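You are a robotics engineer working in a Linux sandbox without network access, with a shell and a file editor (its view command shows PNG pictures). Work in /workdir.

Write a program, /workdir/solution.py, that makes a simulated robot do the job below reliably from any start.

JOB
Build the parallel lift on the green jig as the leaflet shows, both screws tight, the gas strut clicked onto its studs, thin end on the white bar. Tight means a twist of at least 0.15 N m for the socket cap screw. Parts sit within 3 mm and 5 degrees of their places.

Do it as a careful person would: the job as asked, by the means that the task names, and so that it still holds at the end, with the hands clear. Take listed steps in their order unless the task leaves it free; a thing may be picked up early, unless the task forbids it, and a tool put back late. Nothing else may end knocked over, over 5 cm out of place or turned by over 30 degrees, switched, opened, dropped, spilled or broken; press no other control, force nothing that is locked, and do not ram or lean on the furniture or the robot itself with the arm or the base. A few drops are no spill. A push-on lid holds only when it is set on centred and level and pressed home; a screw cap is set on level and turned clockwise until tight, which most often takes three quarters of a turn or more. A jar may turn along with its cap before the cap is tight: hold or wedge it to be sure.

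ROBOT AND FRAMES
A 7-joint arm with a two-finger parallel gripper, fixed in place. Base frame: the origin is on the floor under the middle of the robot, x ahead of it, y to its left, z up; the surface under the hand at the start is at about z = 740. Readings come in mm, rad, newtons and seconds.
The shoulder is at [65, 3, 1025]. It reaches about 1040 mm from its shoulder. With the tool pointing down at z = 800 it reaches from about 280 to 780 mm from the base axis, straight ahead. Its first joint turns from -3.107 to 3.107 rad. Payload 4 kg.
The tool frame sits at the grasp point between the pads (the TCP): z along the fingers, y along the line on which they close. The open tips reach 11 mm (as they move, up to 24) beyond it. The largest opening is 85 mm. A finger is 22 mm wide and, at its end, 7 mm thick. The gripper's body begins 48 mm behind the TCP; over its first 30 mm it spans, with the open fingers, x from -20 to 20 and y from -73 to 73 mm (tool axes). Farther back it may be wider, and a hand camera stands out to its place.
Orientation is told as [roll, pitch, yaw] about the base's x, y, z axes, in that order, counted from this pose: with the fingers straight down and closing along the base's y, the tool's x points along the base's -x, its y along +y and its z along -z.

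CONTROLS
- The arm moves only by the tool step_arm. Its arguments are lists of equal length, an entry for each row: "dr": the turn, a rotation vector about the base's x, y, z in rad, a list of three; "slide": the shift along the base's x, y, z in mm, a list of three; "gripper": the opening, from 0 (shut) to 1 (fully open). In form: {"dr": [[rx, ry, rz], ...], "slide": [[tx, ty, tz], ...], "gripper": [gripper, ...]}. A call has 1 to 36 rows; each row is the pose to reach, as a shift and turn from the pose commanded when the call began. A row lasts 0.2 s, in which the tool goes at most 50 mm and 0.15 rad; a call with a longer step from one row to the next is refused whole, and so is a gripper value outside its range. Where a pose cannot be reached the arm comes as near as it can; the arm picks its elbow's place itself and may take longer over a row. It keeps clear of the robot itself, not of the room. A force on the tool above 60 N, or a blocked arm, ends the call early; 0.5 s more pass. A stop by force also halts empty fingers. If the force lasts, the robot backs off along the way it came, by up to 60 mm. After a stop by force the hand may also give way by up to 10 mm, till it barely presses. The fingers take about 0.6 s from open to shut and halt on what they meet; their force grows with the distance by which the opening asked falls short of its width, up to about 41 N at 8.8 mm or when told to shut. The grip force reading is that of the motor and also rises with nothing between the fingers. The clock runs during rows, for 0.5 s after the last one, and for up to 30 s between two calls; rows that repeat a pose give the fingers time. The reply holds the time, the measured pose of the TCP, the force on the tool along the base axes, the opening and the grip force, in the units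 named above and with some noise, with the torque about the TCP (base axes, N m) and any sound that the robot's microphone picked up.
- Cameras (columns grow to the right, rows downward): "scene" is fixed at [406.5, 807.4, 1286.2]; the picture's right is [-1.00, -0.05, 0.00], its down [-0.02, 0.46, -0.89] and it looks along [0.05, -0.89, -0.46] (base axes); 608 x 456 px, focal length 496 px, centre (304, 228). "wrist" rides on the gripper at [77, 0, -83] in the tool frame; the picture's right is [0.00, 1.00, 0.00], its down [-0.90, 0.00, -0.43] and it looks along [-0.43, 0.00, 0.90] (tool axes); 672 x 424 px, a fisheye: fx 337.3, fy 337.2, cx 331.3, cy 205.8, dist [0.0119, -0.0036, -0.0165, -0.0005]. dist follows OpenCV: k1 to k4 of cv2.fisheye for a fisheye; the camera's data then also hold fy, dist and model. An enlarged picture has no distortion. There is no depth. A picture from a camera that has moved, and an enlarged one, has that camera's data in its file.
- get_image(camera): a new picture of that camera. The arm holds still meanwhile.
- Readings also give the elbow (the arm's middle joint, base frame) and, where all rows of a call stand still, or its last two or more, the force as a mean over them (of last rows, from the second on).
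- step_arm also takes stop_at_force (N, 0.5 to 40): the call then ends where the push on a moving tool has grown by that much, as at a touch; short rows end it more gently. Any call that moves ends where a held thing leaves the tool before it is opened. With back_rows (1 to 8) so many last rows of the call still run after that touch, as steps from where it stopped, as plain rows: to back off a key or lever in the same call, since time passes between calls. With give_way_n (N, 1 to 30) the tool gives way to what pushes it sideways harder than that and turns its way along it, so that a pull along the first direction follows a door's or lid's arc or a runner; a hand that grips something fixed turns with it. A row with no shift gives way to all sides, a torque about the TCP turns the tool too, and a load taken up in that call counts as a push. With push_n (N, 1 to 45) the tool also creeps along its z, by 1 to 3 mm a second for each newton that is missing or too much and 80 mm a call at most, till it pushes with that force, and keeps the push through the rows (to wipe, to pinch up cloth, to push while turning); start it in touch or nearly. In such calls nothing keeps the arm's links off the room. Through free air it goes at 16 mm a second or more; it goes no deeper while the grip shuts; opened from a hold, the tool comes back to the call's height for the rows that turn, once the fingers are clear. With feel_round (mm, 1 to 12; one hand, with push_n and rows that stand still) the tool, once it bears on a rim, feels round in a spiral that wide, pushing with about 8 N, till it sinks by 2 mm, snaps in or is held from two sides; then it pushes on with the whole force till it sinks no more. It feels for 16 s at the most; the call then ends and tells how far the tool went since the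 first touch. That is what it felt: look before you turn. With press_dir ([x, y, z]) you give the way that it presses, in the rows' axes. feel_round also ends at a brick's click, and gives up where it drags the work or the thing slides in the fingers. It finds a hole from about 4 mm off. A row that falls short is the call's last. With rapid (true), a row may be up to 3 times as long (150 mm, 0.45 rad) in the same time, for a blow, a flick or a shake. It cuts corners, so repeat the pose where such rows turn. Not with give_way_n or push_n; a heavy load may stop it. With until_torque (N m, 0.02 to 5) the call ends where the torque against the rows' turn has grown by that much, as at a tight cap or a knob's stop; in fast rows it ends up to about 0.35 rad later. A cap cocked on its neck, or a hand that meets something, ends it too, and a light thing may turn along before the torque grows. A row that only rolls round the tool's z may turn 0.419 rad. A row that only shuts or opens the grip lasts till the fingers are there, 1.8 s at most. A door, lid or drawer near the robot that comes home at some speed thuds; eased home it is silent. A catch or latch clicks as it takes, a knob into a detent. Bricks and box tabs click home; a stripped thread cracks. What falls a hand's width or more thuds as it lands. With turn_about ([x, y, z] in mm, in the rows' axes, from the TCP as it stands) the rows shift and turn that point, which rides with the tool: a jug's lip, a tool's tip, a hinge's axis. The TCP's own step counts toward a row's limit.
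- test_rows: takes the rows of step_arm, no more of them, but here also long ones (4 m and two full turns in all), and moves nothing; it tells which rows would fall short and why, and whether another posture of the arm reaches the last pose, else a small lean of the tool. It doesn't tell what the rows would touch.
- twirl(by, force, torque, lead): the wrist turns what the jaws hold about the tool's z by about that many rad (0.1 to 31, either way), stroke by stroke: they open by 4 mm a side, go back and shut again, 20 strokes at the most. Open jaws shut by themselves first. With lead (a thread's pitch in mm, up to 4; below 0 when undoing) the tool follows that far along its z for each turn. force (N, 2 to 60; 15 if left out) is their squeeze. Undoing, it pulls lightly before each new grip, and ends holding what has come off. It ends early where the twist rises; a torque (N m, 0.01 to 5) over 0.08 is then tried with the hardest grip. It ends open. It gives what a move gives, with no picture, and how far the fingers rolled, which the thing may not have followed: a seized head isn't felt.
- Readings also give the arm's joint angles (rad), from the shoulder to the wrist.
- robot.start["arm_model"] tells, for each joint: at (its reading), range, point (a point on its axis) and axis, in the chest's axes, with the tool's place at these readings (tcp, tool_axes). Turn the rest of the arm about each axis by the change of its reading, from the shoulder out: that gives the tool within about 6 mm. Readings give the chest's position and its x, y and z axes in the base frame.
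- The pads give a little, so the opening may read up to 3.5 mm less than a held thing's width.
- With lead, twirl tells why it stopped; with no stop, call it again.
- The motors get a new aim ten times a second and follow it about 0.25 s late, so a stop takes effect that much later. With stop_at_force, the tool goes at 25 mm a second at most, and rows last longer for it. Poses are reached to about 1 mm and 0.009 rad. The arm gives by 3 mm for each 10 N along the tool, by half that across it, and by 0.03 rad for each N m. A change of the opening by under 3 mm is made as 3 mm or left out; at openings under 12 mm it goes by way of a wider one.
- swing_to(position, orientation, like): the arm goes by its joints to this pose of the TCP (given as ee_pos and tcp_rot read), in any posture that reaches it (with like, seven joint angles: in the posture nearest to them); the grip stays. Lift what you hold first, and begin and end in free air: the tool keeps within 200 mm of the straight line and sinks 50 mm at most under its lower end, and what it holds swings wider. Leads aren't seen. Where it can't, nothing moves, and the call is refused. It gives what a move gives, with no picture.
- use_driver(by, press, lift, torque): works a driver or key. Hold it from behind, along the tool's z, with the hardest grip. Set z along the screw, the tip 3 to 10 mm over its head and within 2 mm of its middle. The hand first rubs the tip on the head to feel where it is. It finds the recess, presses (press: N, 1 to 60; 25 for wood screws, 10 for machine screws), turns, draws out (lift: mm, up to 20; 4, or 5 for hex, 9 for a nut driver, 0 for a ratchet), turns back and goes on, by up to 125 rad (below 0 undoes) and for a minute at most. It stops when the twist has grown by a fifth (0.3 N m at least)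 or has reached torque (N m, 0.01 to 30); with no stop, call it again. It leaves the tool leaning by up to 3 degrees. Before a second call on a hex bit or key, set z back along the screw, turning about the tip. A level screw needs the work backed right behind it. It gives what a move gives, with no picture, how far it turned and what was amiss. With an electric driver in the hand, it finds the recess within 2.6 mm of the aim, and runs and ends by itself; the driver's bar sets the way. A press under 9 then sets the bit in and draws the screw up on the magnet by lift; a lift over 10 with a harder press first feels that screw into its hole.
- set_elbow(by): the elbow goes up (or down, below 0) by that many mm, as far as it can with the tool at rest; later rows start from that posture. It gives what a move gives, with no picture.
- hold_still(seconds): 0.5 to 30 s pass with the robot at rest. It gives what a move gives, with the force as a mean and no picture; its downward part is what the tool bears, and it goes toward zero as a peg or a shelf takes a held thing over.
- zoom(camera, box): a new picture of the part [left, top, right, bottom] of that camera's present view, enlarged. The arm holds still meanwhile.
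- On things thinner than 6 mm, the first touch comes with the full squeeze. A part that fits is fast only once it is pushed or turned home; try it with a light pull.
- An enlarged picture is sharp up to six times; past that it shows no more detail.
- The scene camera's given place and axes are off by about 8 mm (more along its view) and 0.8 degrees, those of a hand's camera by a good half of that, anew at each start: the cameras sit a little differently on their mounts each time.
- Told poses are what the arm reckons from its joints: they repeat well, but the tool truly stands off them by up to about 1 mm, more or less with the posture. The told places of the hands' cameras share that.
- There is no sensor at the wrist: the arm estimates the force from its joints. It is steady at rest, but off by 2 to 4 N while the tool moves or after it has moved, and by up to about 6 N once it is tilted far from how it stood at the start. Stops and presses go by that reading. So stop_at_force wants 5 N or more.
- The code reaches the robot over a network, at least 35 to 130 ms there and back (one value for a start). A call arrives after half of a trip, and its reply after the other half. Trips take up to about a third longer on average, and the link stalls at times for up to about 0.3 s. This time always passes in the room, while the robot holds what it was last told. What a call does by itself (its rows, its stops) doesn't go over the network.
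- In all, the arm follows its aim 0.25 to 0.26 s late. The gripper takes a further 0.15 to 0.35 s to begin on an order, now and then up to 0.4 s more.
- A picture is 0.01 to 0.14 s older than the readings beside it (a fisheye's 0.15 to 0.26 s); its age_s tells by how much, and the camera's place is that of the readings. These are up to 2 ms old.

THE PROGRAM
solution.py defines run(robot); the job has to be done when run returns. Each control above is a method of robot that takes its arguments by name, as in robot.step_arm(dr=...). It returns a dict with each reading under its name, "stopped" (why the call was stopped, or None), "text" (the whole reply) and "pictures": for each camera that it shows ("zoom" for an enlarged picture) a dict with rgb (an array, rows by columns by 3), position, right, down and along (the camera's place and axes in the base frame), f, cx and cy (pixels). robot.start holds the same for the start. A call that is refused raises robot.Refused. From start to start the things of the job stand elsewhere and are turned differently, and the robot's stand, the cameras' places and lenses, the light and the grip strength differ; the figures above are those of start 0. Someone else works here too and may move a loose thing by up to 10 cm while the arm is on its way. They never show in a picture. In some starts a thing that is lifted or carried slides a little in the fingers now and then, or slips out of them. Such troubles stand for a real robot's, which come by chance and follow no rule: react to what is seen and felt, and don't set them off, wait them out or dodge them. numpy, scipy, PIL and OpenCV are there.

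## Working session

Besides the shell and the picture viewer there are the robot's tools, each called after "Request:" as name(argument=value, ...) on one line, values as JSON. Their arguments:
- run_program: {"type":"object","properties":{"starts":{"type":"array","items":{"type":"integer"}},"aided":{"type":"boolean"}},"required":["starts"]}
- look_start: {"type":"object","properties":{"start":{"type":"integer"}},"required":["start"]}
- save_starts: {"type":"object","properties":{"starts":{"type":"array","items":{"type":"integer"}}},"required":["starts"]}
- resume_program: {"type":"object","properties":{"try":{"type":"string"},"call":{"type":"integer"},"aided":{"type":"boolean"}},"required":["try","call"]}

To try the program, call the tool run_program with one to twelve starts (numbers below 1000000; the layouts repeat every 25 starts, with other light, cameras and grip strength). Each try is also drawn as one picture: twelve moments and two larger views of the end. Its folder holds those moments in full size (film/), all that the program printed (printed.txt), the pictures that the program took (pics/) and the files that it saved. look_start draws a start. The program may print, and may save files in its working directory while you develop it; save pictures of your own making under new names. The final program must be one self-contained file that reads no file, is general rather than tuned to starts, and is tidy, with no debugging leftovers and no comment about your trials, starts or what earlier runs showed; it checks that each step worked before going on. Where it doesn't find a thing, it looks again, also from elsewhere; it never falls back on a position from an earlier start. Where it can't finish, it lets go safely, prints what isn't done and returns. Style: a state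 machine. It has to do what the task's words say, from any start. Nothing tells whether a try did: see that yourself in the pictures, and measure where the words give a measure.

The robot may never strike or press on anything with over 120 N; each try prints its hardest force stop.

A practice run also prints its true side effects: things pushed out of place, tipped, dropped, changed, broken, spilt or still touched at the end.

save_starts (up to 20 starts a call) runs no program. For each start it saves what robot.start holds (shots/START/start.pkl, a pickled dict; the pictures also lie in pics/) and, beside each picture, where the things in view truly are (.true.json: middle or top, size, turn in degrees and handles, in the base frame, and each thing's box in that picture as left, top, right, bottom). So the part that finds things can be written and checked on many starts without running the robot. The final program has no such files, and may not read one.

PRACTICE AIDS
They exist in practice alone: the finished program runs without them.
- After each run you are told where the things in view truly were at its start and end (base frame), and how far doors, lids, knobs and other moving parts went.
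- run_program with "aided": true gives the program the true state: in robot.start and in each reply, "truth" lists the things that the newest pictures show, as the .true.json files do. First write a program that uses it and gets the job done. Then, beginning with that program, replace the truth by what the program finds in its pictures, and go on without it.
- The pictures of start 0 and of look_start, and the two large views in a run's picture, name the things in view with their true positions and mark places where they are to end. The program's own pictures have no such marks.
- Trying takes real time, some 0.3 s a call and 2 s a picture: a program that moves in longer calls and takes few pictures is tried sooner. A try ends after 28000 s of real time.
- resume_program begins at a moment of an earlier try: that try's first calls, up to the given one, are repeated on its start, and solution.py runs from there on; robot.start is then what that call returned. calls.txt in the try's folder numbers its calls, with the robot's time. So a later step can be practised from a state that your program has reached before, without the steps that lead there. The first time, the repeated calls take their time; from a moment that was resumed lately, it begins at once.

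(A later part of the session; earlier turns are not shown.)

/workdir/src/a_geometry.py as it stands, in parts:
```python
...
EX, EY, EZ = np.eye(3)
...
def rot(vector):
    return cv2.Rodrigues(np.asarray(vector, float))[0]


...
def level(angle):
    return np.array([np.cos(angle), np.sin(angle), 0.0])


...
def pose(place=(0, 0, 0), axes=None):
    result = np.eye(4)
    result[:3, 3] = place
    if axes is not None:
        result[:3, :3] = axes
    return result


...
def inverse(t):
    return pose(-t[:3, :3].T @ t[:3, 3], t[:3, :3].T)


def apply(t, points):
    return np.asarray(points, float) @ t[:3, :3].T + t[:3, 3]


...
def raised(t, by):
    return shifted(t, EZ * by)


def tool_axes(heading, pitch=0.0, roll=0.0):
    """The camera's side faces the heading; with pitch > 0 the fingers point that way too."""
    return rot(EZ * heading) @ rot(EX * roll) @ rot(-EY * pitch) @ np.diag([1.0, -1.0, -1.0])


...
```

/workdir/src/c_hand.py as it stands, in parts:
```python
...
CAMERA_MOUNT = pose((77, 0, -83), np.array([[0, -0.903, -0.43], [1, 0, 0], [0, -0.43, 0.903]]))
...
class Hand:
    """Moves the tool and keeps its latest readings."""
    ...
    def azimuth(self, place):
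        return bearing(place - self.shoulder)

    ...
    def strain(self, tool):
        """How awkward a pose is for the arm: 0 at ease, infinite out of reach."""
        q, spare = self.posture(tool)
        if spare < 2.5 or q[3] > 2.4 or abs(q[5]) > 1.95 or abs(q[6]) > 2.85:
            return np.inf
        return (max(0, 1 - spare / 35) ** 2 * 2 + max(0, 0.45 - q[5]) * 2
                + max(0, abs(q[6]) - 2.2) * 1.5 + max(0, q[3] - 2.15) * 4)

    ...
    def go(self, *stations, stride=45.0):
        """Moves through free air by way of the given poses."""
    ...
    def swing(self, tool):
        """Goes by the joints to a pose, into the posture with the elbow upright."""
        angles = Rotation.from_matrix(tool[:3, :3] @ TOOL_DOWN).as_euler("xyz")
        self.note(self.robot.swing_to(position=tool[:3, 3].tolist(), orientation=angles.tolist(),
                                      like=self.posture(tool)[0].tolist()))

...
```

```bash
cd /workdir; cat dev/base.py; cat dev/meas2.py; cat mont.py; ls runs/017_start0 runs/017_start0/pics; python3 -c "
import pickle
d=pickle.load(open('runs/017_start0/data.pkl','rb'))
for e in d: print(e['tag'],{k:v for k,v in e['pic'].items() if k in('f','cx','cy','position')}, len(e['truth'] or []))
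import json
print(json.dumps(d[1]['truth'][:6]))
"
```

```text
import numpy as np, cv2, pickle
from scipy.spatial.transform import Rotation as Rot
R0=np.diag([-1.,1.,-1.])
def rpy2R(r): return Rot.from_euler('xyz',r).as_matrix()@R0
def R2rpy(R): return Rot.from_matrix(R@R0.T).as_euler('xyz')
def rv(v): return Rot.from_rotvec(v).as_matrix()
def logR(R): return Rot.from_matrix(R).as_rotvec()
def backproj(pic,uv,z):
    d=ray(pic,uv); p=np.array(pic['position']); return p+d*(z-p[2])/d[2]
def ray(pic,uv):
    x=(uv[0]-pic['cx'])/pic['f']; y=(uv[1]-pic['cy'])/pic.get('fy',pic['f'])
    if 'dist' in pic:
        td=np.hypot(x,y); t=td; k=pic['dist']
        for _ in range(20): t=td/(1+k[0]*t**2+k[1]*t**4+k[2]*t**6+k[3]*t**8)
        s=np.tan(t)/max(td,1e-9); x*=s;y*=s
    return np.array(pic['along'])+x*np.array(pic['right'])+y*np.array(pic['down'])
def proj(pic,P):
    d=np.asarray(P,float)-np.array(pic['position'])
    x=d@np.array(pic['right']);y=d@np.array(pic['down']);z=d@np.array(pic['along'])
    if 'dist' in pic:
        r=np.hypot(x,y);t=np.arctan2(r,z);k=pic['dist']
        s=t*(1+k[0]*t**2+k[1]*t**4+k[2]*t**6+k[3]*t**8)/np.maximum(r,1e-9)
    else: s=1/z
    return np.stack([pic['cx']+pic['f']*x*s,pic['cy']+pic.get('fy',pic['f'])*y*s],-1)
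class Arm:
    def __init__(s,robot):
        s.r=robot; s.take(robot.start); s.p=s.mp.copy(); s.R=s.mR.copy(); s.g=min(1,robot.start['width']/85)
    def take(s,o):
        s.o=o; s.mp=np.array(o['ee_pos']); s.mR=rpy2R(o['tcp_rot']); return o
    def move(s,p=None,R=None,g=None,v=45,w=0.14,hold=0,**kw):
        p=s.p if p is None else np.array(p,float); R=s.R if R is None else R
        if g is not None: s.g=g
        d=p-s.p; r=logR(R@s.R.T)
        n=max(1,int(np.ceil(max(np.linalg.norm(d)/v,np.linalg.norm(r)/w))))
        m=int(np.ceil(n/(36-hold))); k=int(np.ceil(n/m))
        for j in range(m):
            fr=[(i+1)/k/m for i in range(k)]+([1/m]*hold if j==m-1 else [])
            o=s.take(s.r.step_arm(dr=[(r*f).tolist() for f in fr],slide=[(d*f).tolist() for f in fr],gripper=[s.g]*len(fr),**kw))
            if o['stopped']:
                s.p=s.mp.copy(); s.R=s.mR.copy(); return o
        s.p=p.copy(); s.R=R.copy(); return o
    def swing(s,p,R,like=None):
        kw={} if like is None else {'like':list(like)}
        o=s.take(s.r.swing_to(position=list(map(float,p)),orientation=R2rpy(R).tolist(),**kw)); s.p=np.array(p,float); s.R=R.copy(); return o
def loadpic(f):
    import json
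    from PIL import Image
    d=json.load(open(f[:-4]+'.json')); d={k:(np.array(v) if isinstance(v,list) else v) for k,v in d.items()}; d['rgb']=np.array(Image.open(f).convert('RGB')); return d
def down(yaw): return rpy2R([0,0,yaw])
CAM=np.array([77,0,-83.]); CAX=np.array([-0.43,0,0.903])
def zoom_at(robot,pic,P,h=56):
    q=proj(pic,P); q=np.clip(q,[h,h],[672-h,424-h])
    return robot.zoom(camera='wrist',box=[int(q[0]-h),int(q[1]-h),int(q[0]+h),int(q[1]+h)])
from meas import *
F={'Rf':([602.4,-325,768],5.2,1),'Rn':([512.4,-325,768],5.2,1),'Rp':([557.3,-325,794],9,-1),'Ln':([588.6,-76.4,768],5.2,1),'Lf':([678.5,-76.4,768],5.2,1),'Lp':([633.5,-76.4,794],9,-1)}
N=list(F); P=np.array([F[n][0] for n in N],float); x=np.array([0.87,4.74,-0.74,2.87,1.72,13.83])
pics=[loadpic(f'/workdir/runs/005_start0/pics/{i:03d}_zoom.png') for i in (5,6,10,11,15,16,19,20,24,28,31)]+[loadpic(f'/workdir/runs/006_start0/pics/{i:03d}_zoom.png') for i in (4,6,9,11,14,18,21,23,33)]
for it in range(3):
    O=[]
    for k,p in enumerate(pics):
        q=corr(p,x)
        for j,n in enumerate(N):
            uv=proj(q,P[j])
            if min(uv)<40 or max(uv)>632: continue
            c,r,e=circle(q,P[j],F[n][1],F[n][2],search=[6,3,2][it]); O.append((k,j,proj(q,c),r,e))
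    def res(v):
        out=[]
        for k,j,uv,r,e in O:
            q=corr(pics[k],v[:6]); X=v[6:].reshape(-1,3)[j]; out+=list((proj(q,X)-uv)*((X-q['position'])@q['along'])/q['f'])
        return np.r_[out,v[:6]*0.01]
    f=least_squares(res,np.r_[x,P.ravel()],loss='soft_l1',f_scale=.3); x=f.x[:6]; P=f.x[6:].reshape(-1,3)
print(x);print(P)
E=f.fun[:-6].reshape(-1,2)
for k in range(len(pics)): print(k,np.mean([e for o,e in zip(O,E) if o[0]==k],0),end='; ')
def show(f,c,half,out,res=0.2):
    im,g=rect(corr(loadpic(f),x),c,half,res); im=np.clip(im*1.3,0,255).astype(np.uint8)[::-1].copy()
    for t in np.arange(-half,half+1,10):
        i=int(round((t+half)/res)); im[:6 if t%50 else 14,min(i,len(g)-1)]=(255,0,0); im[min(i,len(g)-1),:6 if t%50 else 14]=(255,0,0)
    return im
def tri(obs):
    A=np.zeros((3,3));b=np.zeros(3)
    for f,uv in obs:
        q=corr(loadpic(f),x); d=ray(q,uv); d/=np.linalg.norm(d); M=np.eye(3)-np.outer(d,d); A+=M;b+=M@q['position']
    return np.linalg.solve(A,b)
r5='/workdir/runs/005_start0/pics/%03d_zoom.png';r6='/workdir/runs/006_start0/pics/%03d_zoom.png'
print('\nball',tri([(r5%24,(558,1150-672)),(r6%18,(134/.7,287/.7)),(r6%23,((1073-940)/.7,210/.7))]))
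q=corr(loadpic(r6%23),x)
for n,uv,z in [('b1',(1106,132),752),('b2',(1329,130),752),('b3',(1015,345),752),('b4',(1239,342),752),('c1',(1000,119),748),('c2',(1344,115),748),('c3',(1002,360),748),('c4',(1347,356),748)]: print(n,backproj(q,((uv[0]-940)/.7,uv[1]/.7),z))
def cir(f,uv,z,r,s,band=1.):
    q=corr(loadpic(f),x); print(f[-12:],circle(q,backproj(q,np.array(uv)/.7,z),r,s,search=3,band=band))
cir(r6%25,(104,141),760,8.2,1);cir(r6%25,(365,330),760,8.2,1);cir(r6%30,(69,238),760,8.2,1);cir(r6%30,(398,235),760,8.2,1)
cir(r6%40,(160,151),765,11.5,-1);cir(r6%40,(283,352),765,11.5,-1);cir(r6%40,(283,352),765,5.5,1);cir(r6%40,(408,159),760,8.2,1);cir(r6%40,(408,159),760,9.3,1,.4)
for uv in ((144,122),(254,147),(364,175),(102,297),(212,323),(323,350)): cir(r6%35,uv,764,5,1)
cir(r6%33,(231,62),758,8,1);cir(r6%33,(240,416),758,8,1)
print('stud',tri([(r6%25,(158/.7,179/.7)),(r6%28,(202/.7,213/.7))]),backproj(corr(loadpic(r6%28),x),(202/.7,213/.7),774))
from PIL import Image
Image.fromarray(np.hstack([show(r6%33,[612,-373,749],90,0),show(r6%37,[408,-387,745],45,0,0.1),])).save('/tmp/a.png')
import sys
from PIL import Image, ImageDraw
def mont(files,out,cols=3,scale=1.0,crop=None):
    ims=[Image.open(f).convert('RGB') for f in files]
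    if crop: ims=[i.crop(crop) for i in ims]
    ims=[i.resize((int(i.width*scale),int(i.height*scale)),Image.LANCZOS) for i in ims]
    w=max(i.width for i in ims);h=max(i.height for i in ims)
    rows=(len(ims)+cols-1)//cols
    M=Image.new('RGB',(w*cols,h*rows))
    for k,i in enumerate(ims):
        M.paste(i,((k%cols)*w,(k//cols)*h)); ImageDraw.Draw(M).text(((k%cols)*w+3,(k//cols)*h+3),files[k][-34:],fill=(255,0,255))
    M.save(out)
if __name__=='__main__':
    mont(sys.argv[4:],sys.argv[1],int(sys.argv[2]),float(sys.argv[3]))
runs/017_start0:
calls.txt
data.pkl
film
film.png
pics
printed.txt
solution.py

runs/017_start0/pics:
000_scene.json
000_scene.png
000_wrist.json
000_wrist.png
003_wrist.json
003_wrist.png
005_wrist.json
005_wrist.png
006_zoom.json
006_zoom.png
008_wrist.json
008_wrist.png
009_zoom.json
009_zoom.png
012_wrist.json
012_wrist.png
013_zoom.json
013_zoom.png
015_wrist.json
015_wrist.png
016_zoom.json
016_zoom.png
018_wrist.json
018_wrist.png
019_zoom.json
019_zoom.png
022_wrist.json
022_wrist.png
023_zoom.json
023_zoom.png
025_zoom.json
025_zoom.png
028_zoom.json
028_zoom.png
030_zoom.json
030_zoom.png
033_zoom.json
033_zoom.png
036_zoom.json
036_zoom.png
first {'position': array([ 5.6260e+02, -3.0000e-01,  1.2186e+03]), 'f': 337.3, 'cx': 331.3, 'cy': 205.8} 16
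survey {'position': array([ 479.5,  179.3, 1169.8]), 'f': 337.3, 'cx': 331.3, 'cy': 205.8} 16
surveyz {'position': array([ 479.7,  179.1, 1169.8]), 'f': 547.3, 'cx': 336.5, 'cy': 420.2} 16
survey {'position': array([ 750.2,  176.8, 1168.4]), 'f': 337.3, 'cx': 331.3, 'cy': 205.8} 16
surveyz {'position': array([ 750. ,  176.8, 1168.2]), 'f': 547.3, 'cx': 336.5, 'cy': 420.2} 16
survey {'position': array([ 749.4, -203.3, 1169.4]), 'f': 337.3, 'cx': 331.3, 'cy': 205.8} 16
surveyz {'position': array([ 749.4, -203.2, 1169.4]), 'f': 547.3, 'cx': 336.5, 'cy': 420.2} 16
survey {'position': array([ 479.7, -202.7, 1169.7]), 'f': 337.3, 'cx': 331.3, 'cy': 205.8} 16
surveyz {'position': array([ 479.9, -202.7, 1169.7]), 'f': 547.3, 'cx': 336.5, 'cy': 420.2} 16
survey {'position': array([ 480.2, -573.4, 1170.4]), 'f': 337.3, 'cx': 331.3, 'cy': 205.8} 16
surveyz {'position': array([ 479.9, -573.5, 1170.2]), 'f': 547.3, 'cx': 336.5, 'cy': 420.2} 16
survey {'position': array([ 667. , -504.9, 1169.5]), 'f': 337.3, 'cx': 331.3, 'cy': 205.8} 16
surveyz {'position': array([ 667. , -504.9, 1169.4]), 'f': 547.3, 'cx': 336.5, 'cy': 420.2} 16
cal {'position': array([742. , -92.9, 999.6]), 'f': 958.6, 'cx': 336.9, 'cy': 335.2} 16
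cal {'position': array([ 573.7,  -70.8, 1016.6]), 'f': 958.6, 'cx': 336.9, 'cy': 335.2} 16
cal {'position': array([593.2,  39.9, 989.7]), 'f': 958.6, 'cx': 336.9, 'cy': 335.2} 16
cal {'position': array([ 449.4, -388.5,  990.1]), 'f': 958.6, 'cx': 336.9, 'cy': 335.2} 16
cal {'position': array([ 587. , -221.5,  999.8]), 'f': 958.6, 'cx': 336.9, 'cy': 335.2} 16
[{"name": "ground pivot dowel", "centre": [428.0, 203.0, 769.0], "size": [10.0, 10.0, 50.0], "yaw": -86.0, "tilt": 0, "foot_top_z": [744.0, 794.0]}, {"name": "flanged bush", "centre": [686.0, -3.0, 753.0], "size": [23.0, 23.0, 25.0], "yaw": -159.0, "tilt": 0, "foot_top_z": [740.0, 765.0]}, {"name": "ground pivot dowel", "centre": [432.0, 153.0, 769.0], "size": [10.0, 10.0, 50.0], "yaw": -86.0, "tilt": 0, "foot_top_z": [744.0, 794.0]}, {"name": "flanged bush", "centre": [401.0, 275.0, 753.0], "size": [23.0, 23.0, 25.0], "yaw": 113.0, "tilt": 0, "foot_top_z": [740.0, 765.0]}, {"name": "ground pivot dowel", "centre": [435.0, 103.0, 769.0], "size": [10.0, 10.0, 50.0], "yaw": -86.0, "tilt": 0, "foot_top_z": [744.0, 794.0]}, {"name": "flanged bush", "centre": [378.0, -45.0, 753.0], "size": [23.0, 23.0, 25.0], "yaw": -4.0, "tilt": 0, "foot_top_z": [740.0, 765.0]}]
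```

View /workdir/start0/pics/000_scene.png

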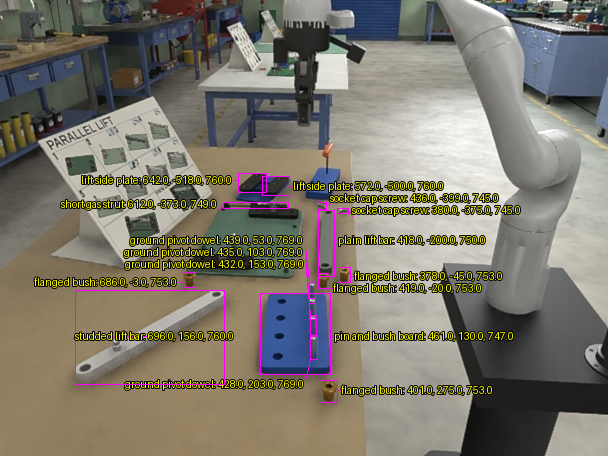

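```bash
cd /workdir; p=runs/017_start0/pics; python3 mont.py /tmp/a.png 3 0.8 $p/006_zoom.png $p/009_zoom.png $p/013_zoom.png $p/016_zoom.png $p/019_zoom.png $p/023_zoom.png; p=runs/017_start8/pics; ls $p | grep png | tr '\n' ' '; python3 mont.py /tmp/b.png 3 0.8 $(ls $p/*wrist.png | tail -7)
```

```text
000_scene.png 000_wrist.png 003_wrist.png 005_wrist.png 006_zoom.png 008_wrist.png 009_zoom.png 012_wrist.png 013_zoom.png 015_wrist.png 016_zoom.png 018_wrist.png 019_zoom.png 022_wrist.png 023_zoom.png 025_zoom.png 028_zoom.png 030_zoom.png 033_zoom.png 036_zoom.png 
```

View /tmp/a.png

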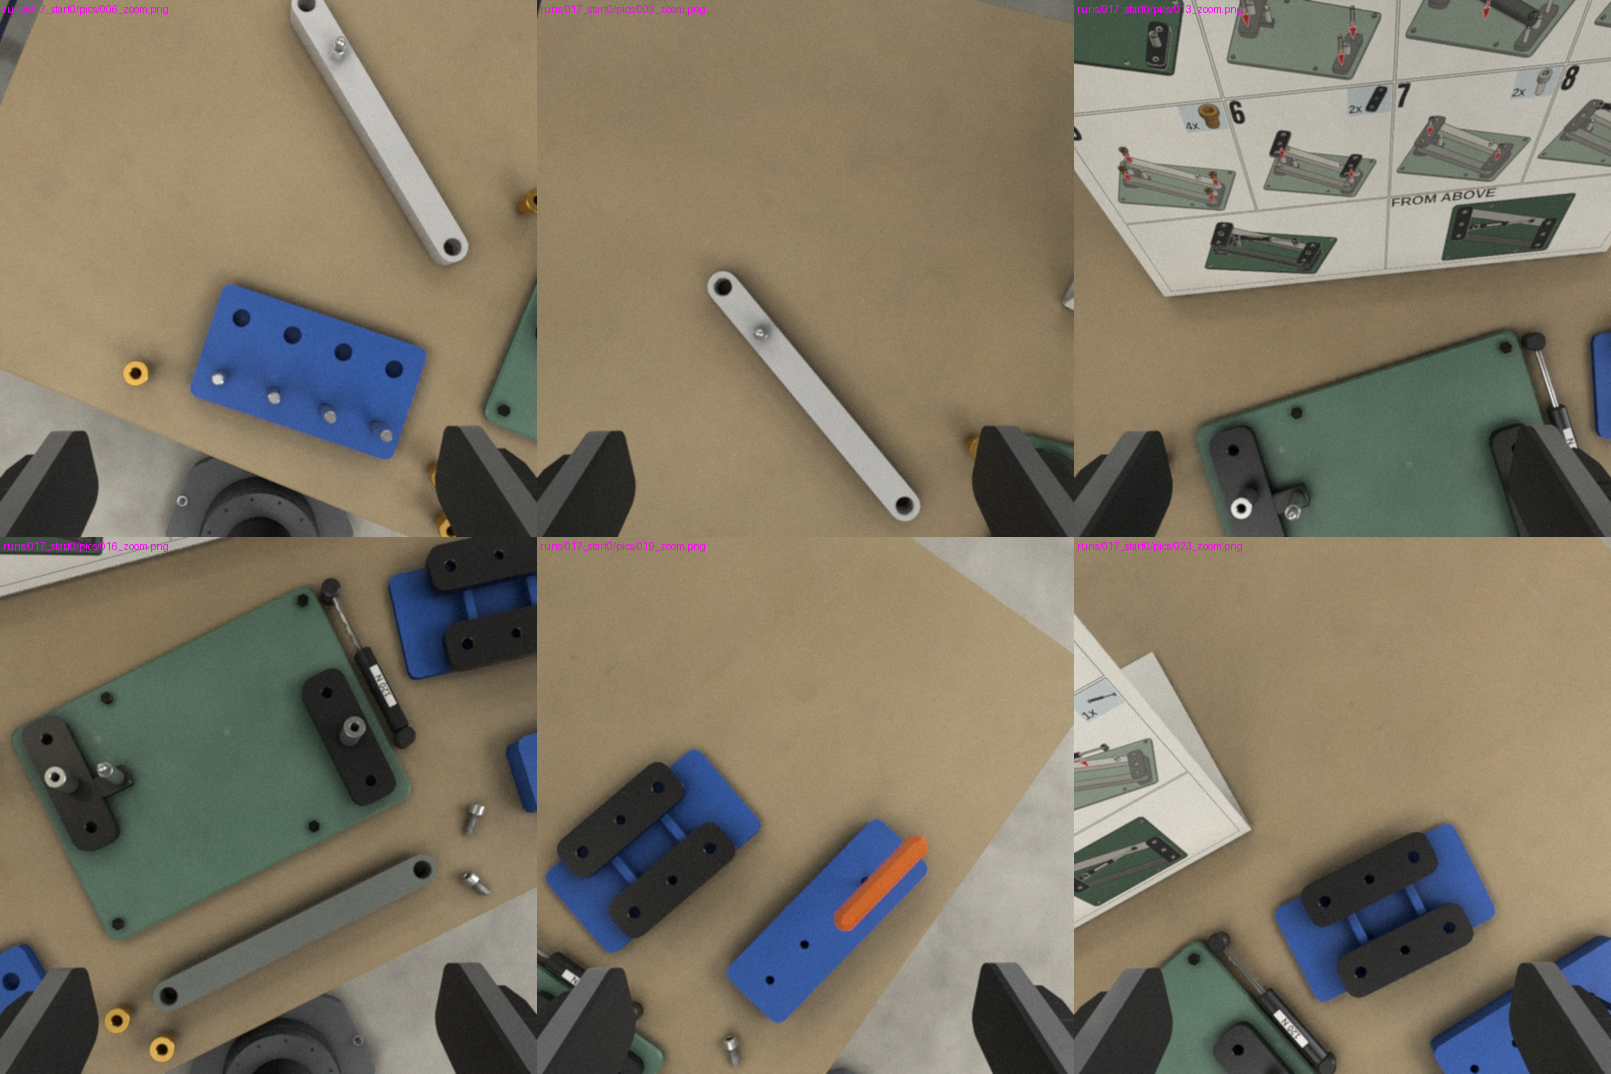

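View /tmp/b.png

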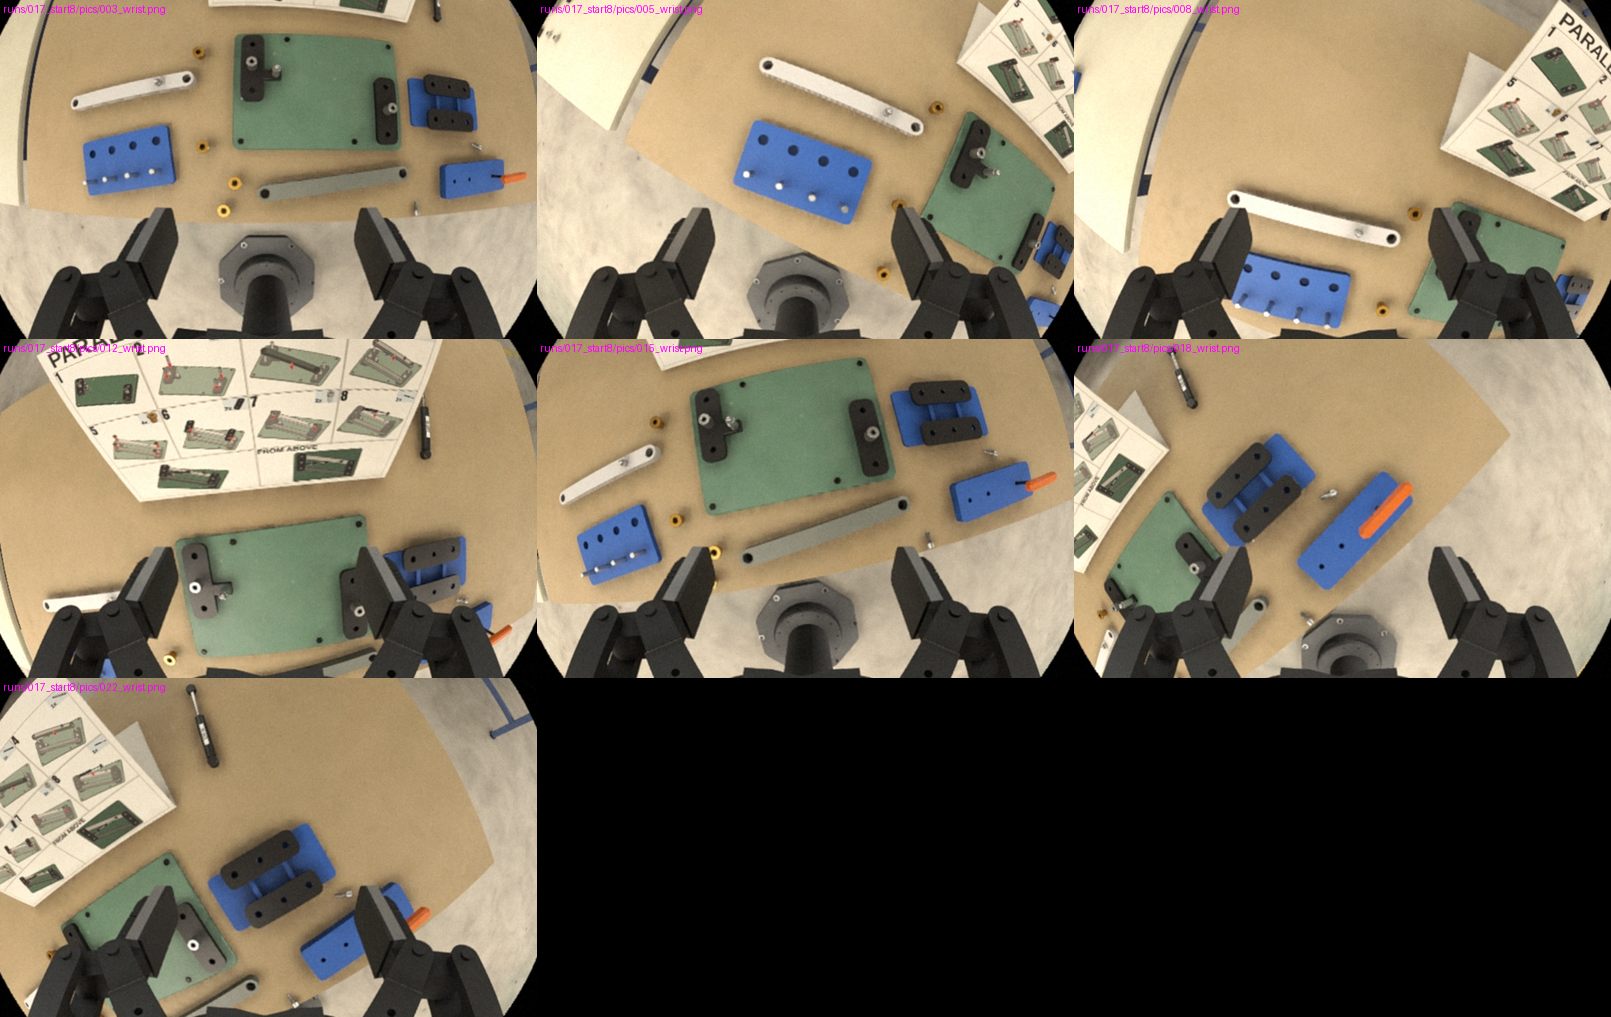

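```bash
cd /workdir; ls shots/0 shots/0/pics; python3 - <<'E'
from PIL import Image
ims=[Image.open(f'shots/{i}/pics/000_wrist.png').convert('RGB').resize((336,212)) for i in range(20)]
M=Image.new('RGB',(336*5,212*4))
for k,i in enumerate(ims): M.paste(i,((k%5)*336,(k//5)*212))
M.save('/tmp/a.png')
ims=[Image.open(f'shots/{i}/pics/000_scene.png').convert('RGB').resize((336,252)) for i in range(20)]
M=Image.new('RGB',(336*5,252*4))
for k,i in enumerate(ims): M.paste(i,((k%5)*336,(k//5)*252))
M.save('/tmp/b.png')
E
```

```text
shots/0:
pics
start.pkl

shots/0/pics:
000_scene.json
000_scene.png
000_scene.true.json
000_wrist.json
000_wrist.png
000_wrist.true.json
```

View /tmp/b.png

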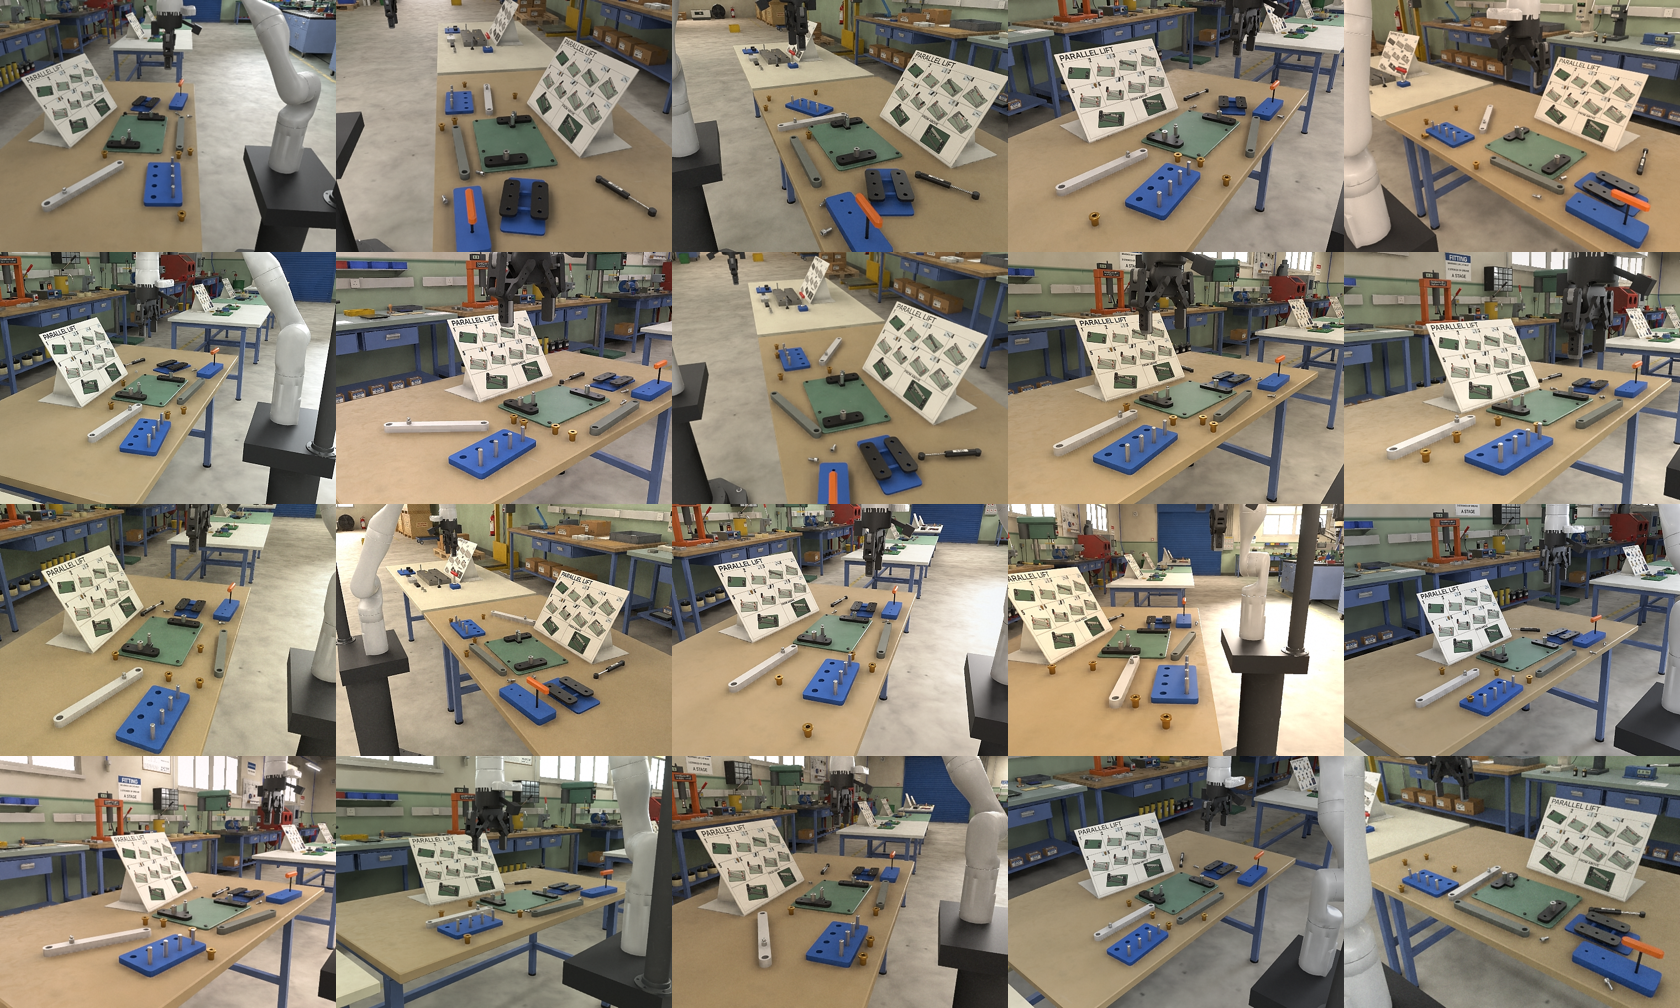

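```bash
cd /workdir; python3 - <<'E'
import json,pickle,numpy as np,collections
R=collections.defaultdict(list)
for i in range(20):
    s=pickle.load(open(f'shots/{i}/start.pkl','rb'))
    t=json.load(open(f'shots/{i}/pics/000_scene.true.json'))
    if i==0: print(type(t), [ (k if not isinstance(t,dict) else k) for k in (t.keys() if isinstance(t,dict) else [])], s['chest position'])
    L=t['things'] if isinstance(t,dict) else t
    for e in L:
        c=e.get('centre') or e.get('top') or e.get('middle')
        R[e['name']].append((i,c,e.get('size'),e.get('yaw'),e.get('tilt')))
for n,v in R.items():
    c=np.array([x[1] for x in v]); r=np.hypot(c[:,0]-60,c[:,1]); a=np.degrees(np.arctan2(c[:,1],c[:,0]-60))
    print(n,len(v),v[0][2],'r',r.min().round(),r.max().round(),'az',a.min().round(),a.max().round(),'z',sorted(set(c[:,2])))
d=pickle.load(open('runs/017_start8/data.pkl','rb'))
seen=set()
for e in d:
    for t in e['truth']:
        if t['name'] not in seen: seen.add(t['name']); print(t)
print([tuple(np.round(pickle.load(open(f'shots/{i}/start.pkl','rb'))['chest position'])) for i in range(0,20,3)])
E
```

```text
<class 'dict'> ['time_s', 'things'] [-0.0, -0.1, 1024.8]
ground pivot dowel 80 [10.0, 10.0, 50.0] r 383.0 599.0 az -5.0 64.0 z [np.float64(769.0)]
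flanged bush 80 [23.0, 23.0, 25.0] r 313.0 805.0 az -36.0 65.0 z [np.float64(750.0), np.float64(753.0), np.float64(756.0)]
plain lift bar 20 [288.0, 28.0, 20.0] r 295.0 498.0 az -38.0 27.0 z [np.float64(750.0)]
studded lift bar 20 [288.0, 28.0, 39.0] r 461.0 730.0 az 5.0 46.0 z [np.float64(760.0)]
lift side plate 40 [42.0, 128.0, 8.0] r 406.0 856.0 az -54.0 -25.0 z [np.float64(760.0)]
socket cap screw 40 [13.0, 13.0, 28.0] r 282.0 831.0 az -59.0 -6.0 z [np.float64(745.0)]
short gas strut 20 [172.0, 18.0, 18.0] r 666.0 998.0 az -38.0 -20.0 z [np.float64(749.0)]
pin and bush board 16 [200.0, 110.0, 14.0] r 418.0 572.0 az 6.0 57.0 z [np.float64(747.0)]
t-handle hex key 2 [90.0, 16.0, 102.0] r 558.0 628.0 az -49.0 -47.0 z [np.float64(795.0)]
{'name': 'ground pivot dowel', 'centre': [524.0, 343.0, 769.0], 'size': [10.0, 10.0, 50.0], 'yaw': -81.0, 'tilt': 0, 'foot_top_z': [744.0, 794.0]}
{'name': 'flanged bush', 'centre': [765.0, 125.0, 753.0], 'size': [23.0, 23.0, 25.0], 'yaw': 12.0, 'tilt': 0, 'foot_top_z': [740.0, 765.0]}
{'name': 'plain lift bar', 'centre': [523.0, -127.0, 750.0], 'size': [288.0, 28.0, 20.0], 'yaw': -83.0, 'tilt': 0, 'foot_top_z': [740.0, 760.0]}
{'name': 'studded lift bar', 'centre': [702.0, 275.0, 760.0], 'size': [288.0, 28.0, 39.0], 'yaw': -84.0, 'tilt': 0, 'foot_top_z': [740.0, 779.0]}
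{'name': 'lift side plate', 'centre': [646.0, -380.0, 760.0], 'size': [42.0, 128.0, 8.0], 'yaw': 0.0, 'tilt': 0, 'foot_top_z': [756.0, 764.0]}
{'name': 'socket cap screw', 'centre': [597.0, -467.0, 745.0], 'size': [13.0, 13.0, 28.0], 'yaw': 127.0, 'tilt': 81, 'foot_top_z': [735.0, 755.0]}
{'name': 'short gas strut', 'centre': [969.0, -412.0, 749.0], 'size': [172.0, 18.0, 18.0], 'yaw': -12.0, 'tilt': 0, 'foot_top_z': [740.0, 758.0]}
{'name': 'pin and bush board', 'centre': [563.0, 273.0, 747.0], 'size': [200.0, 110.0, 14.0], 'yaw': -81.0, 'tilt': 0, 'foot_top_z': [740.0, 754.0]}
{'name': 'lift leaflet', 'centre': [966.0, -98.0, 873.0], 'size': [420.0, 193.0, 265.0], 'yaw': -92.0, 'tilt': 0, 'foot_top_z': [740.0, 1005.0]}
{'name': 'side plate rest', 'centre': [682.0, -380.0, 748.0], 'size': [190.0, 100.0, 16.0], 'yaw': -90.0, 'tilt': 0, 'foot_top_z': [740.0, 756.0]}
{'name': 't-handle hex key', 'centre': [530.0, -509.0, 795.0], 'size': [90.0, 16.0, 102.0], 'yaw': -86.0, 'tilt': 0, 'foot_top_z': [744.0, 846.0]}
[(np.float64(-0.0), np.float64(-0.0), np.float64(1025.0)), (np.float64(0.0), np.float64(-0.0), np.float64(1025.0)), (np.float64(0.0), np.float64(-0.0), np.float64(1025.0)), (np.float64(0.0), np.float64(-0.0), np.float64(1025.0)), (np.float64(-0.0), np.float64(-0.0), np.float64(1025.0)), (np.float64(-0.0), np.float64(-0.0), np.float64(1025.0)), (np.float64(0.0), np.float64(0.0), np.float64(1025.0))]
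```

```bash
cd /workdir; cat > dev/collect.py <<'E'

import pickle
def run(robot):
    H=Hand(robot); out=[]
    def vantage(T,R,d,slant):
        return pose(np.array(T)-d*(R@[-np.sin(slant),0,np.cos(slant)])-R@CAMERA_MOUNT[:3,3],R)
    def shot(tag,box,**kw):
        o=robot.zoom(camera='wrist',box=[int(b) for b in box])
        p=o['pictures']['zoom']; q={k:v for k,v in p.items() if k!='rgb'}; q['png']=cv2.imencode('.png',p['rgb'])[1]
        out.append(dict(tag=tag,pic=q,truth=o.get('truth'),pose=H.pose.copy(),opening=H.opening,joints=H.joints,**kw)); return p
    def around(T,rad):
        c=apply(inverse(H.pose@CAMERA_MOUNT),T); r=np.hypot(c[0],c[1]); uv=np.array([331.3,205.8])+337.3*np.arctan2(r,c[2])*c[:2]/r
        h=min(211,337.3*np.arctan(rad/np.linalg.norm(c))); uv=np.clip(uv,[h,h],[672-h,424-h]); return [*(uv-h),*(uv+h)]
    def cam_at(r,az,z,pitch):
        R=tool_axes(az,pitch); return pose(H.shoulder*[1,1,0]+r*level(az)+EZ*z-R@CAMERA_MOUNT[:3,3],R)
    H.swing(cam_at(370,-.95,1180,.44)); G=[]; truth={}
    for r,az,pi in [(370,a,.44) for a in (-.95,-.32,.32,.95)]+[(640,a,.64) for a in (.95,.48,0,-.48,-.95)]:
        H.go(cam_at(r,az,1180,pi)); p=shot('survey',[166,5,496,335])
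        for t in out[-1]['truth']: truth[(t['name'],tuple(t['centre']))]=t
        a=p['rgb'].astype(float); g=((a[...,1]>a[...,0]*1.08)&(a[...,1]>a[...,2]*1.02)&(a[...,1]>40)).astype(np.uint8)
        g=cv2.morphologyEx(g,cv2.MORPH_OPEN,np.ones((5,5)));n,l,st,c=cv2.connectedComponentsWithStats(g)
        if n>1:
            k=1+st[1:,4].argmax(); v,u=np.nonzero(l==k); d=np.array(p['along'])+((u-p['cx'])/p['f'])[:,None]*p['right']+((v-p['cy'])/p['f'])[:,None]*p['down']
            G.append((len(v),p['position']+d*((748-p['position'][2])/d[:,2])[:,None]))
    P=max(G,key=lambda g:g[0])[1]; J=np.r_[cv2.minAreaRect(P[:,:2].astype(np.float32))[0],750]
    def visit(tag,T,h,pi,ro,d,rad,slant,**kw):
        T=np.array(T,float); t=vantage(T,tool_axes(h,pi,ro),d,slant)
        for k in range(16):
            if H.strain(t)<1.5: break
            ax=np.cross(level(H.azimuth(T)),EZ)*.08; t=pose(T)@pose(axes=rot(ax))@pose(-T)@t
        else: return
        try:
            up=lambda t:raised(t,max(0,930-t[2,3]))
            H.go(up(H.pose),up(t),t); shot(tag,around(T,rad),**kw)
        except Trouble as e: print(e,tag)
    H.go(vantage(J,tool_axes(H.azimuth(J),.44),400,.44)); shot('jig',around(J,230))
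    for off,h,pi,ro,d,sl in (((38,124),0,0.0,0,200,.2),((38,124),0,.7,0,220,.44),((38,124),1.5,0,-.2,220,.3),((-38,-124),0,0,0,200,.2),((-38,-124),-1.5,0,.2,220,.3),((-38,-124),1.9,0,0,220,.3)):
        T=J+[*off,20]; visit('cal',T,H.azimuth(T)+h,pi,ro,d,85,sl)
    seen={}
    for (n,c),t in sorted(truth.items(),key=lambda kv:kv[0][1][1]):
        seen[n]=seen.get(n,0)+1; az=H.azimuth(np.array(c,float))
        if 'dowel' in n and seen[n] in(1,3): visit('dowel',[*c[:2],794],az,0,0,190,45,.2,about=t)
        if 'bush' in n and 'board' not in n or 'screw' in n: visit('small',c,az,0,0,200,45,.2,about=t)
        if 'screw' in n and seen[n]==1: visit('small',c,az,.8,0,200,45,.5,about=t)
        if n=='lift side plate' and seen[n]==1 or 'strut' in n: visit('mid',c,az,0,0,240,110,.3,about=t)
        if 'bar' in n:
            h=np.radians(t['yaw']); h=az+(h-az+np.pi/2)%np.pi-np.pi/2; visit('bar',c,h,0,0,330,190,.4,about=t)
    pickle.dump(out,open('data.pkl','wb'))
E
cat src/a_geometry.py src/c_hand.py dev/collect.py > solution.py
```

```text
(no output)
```

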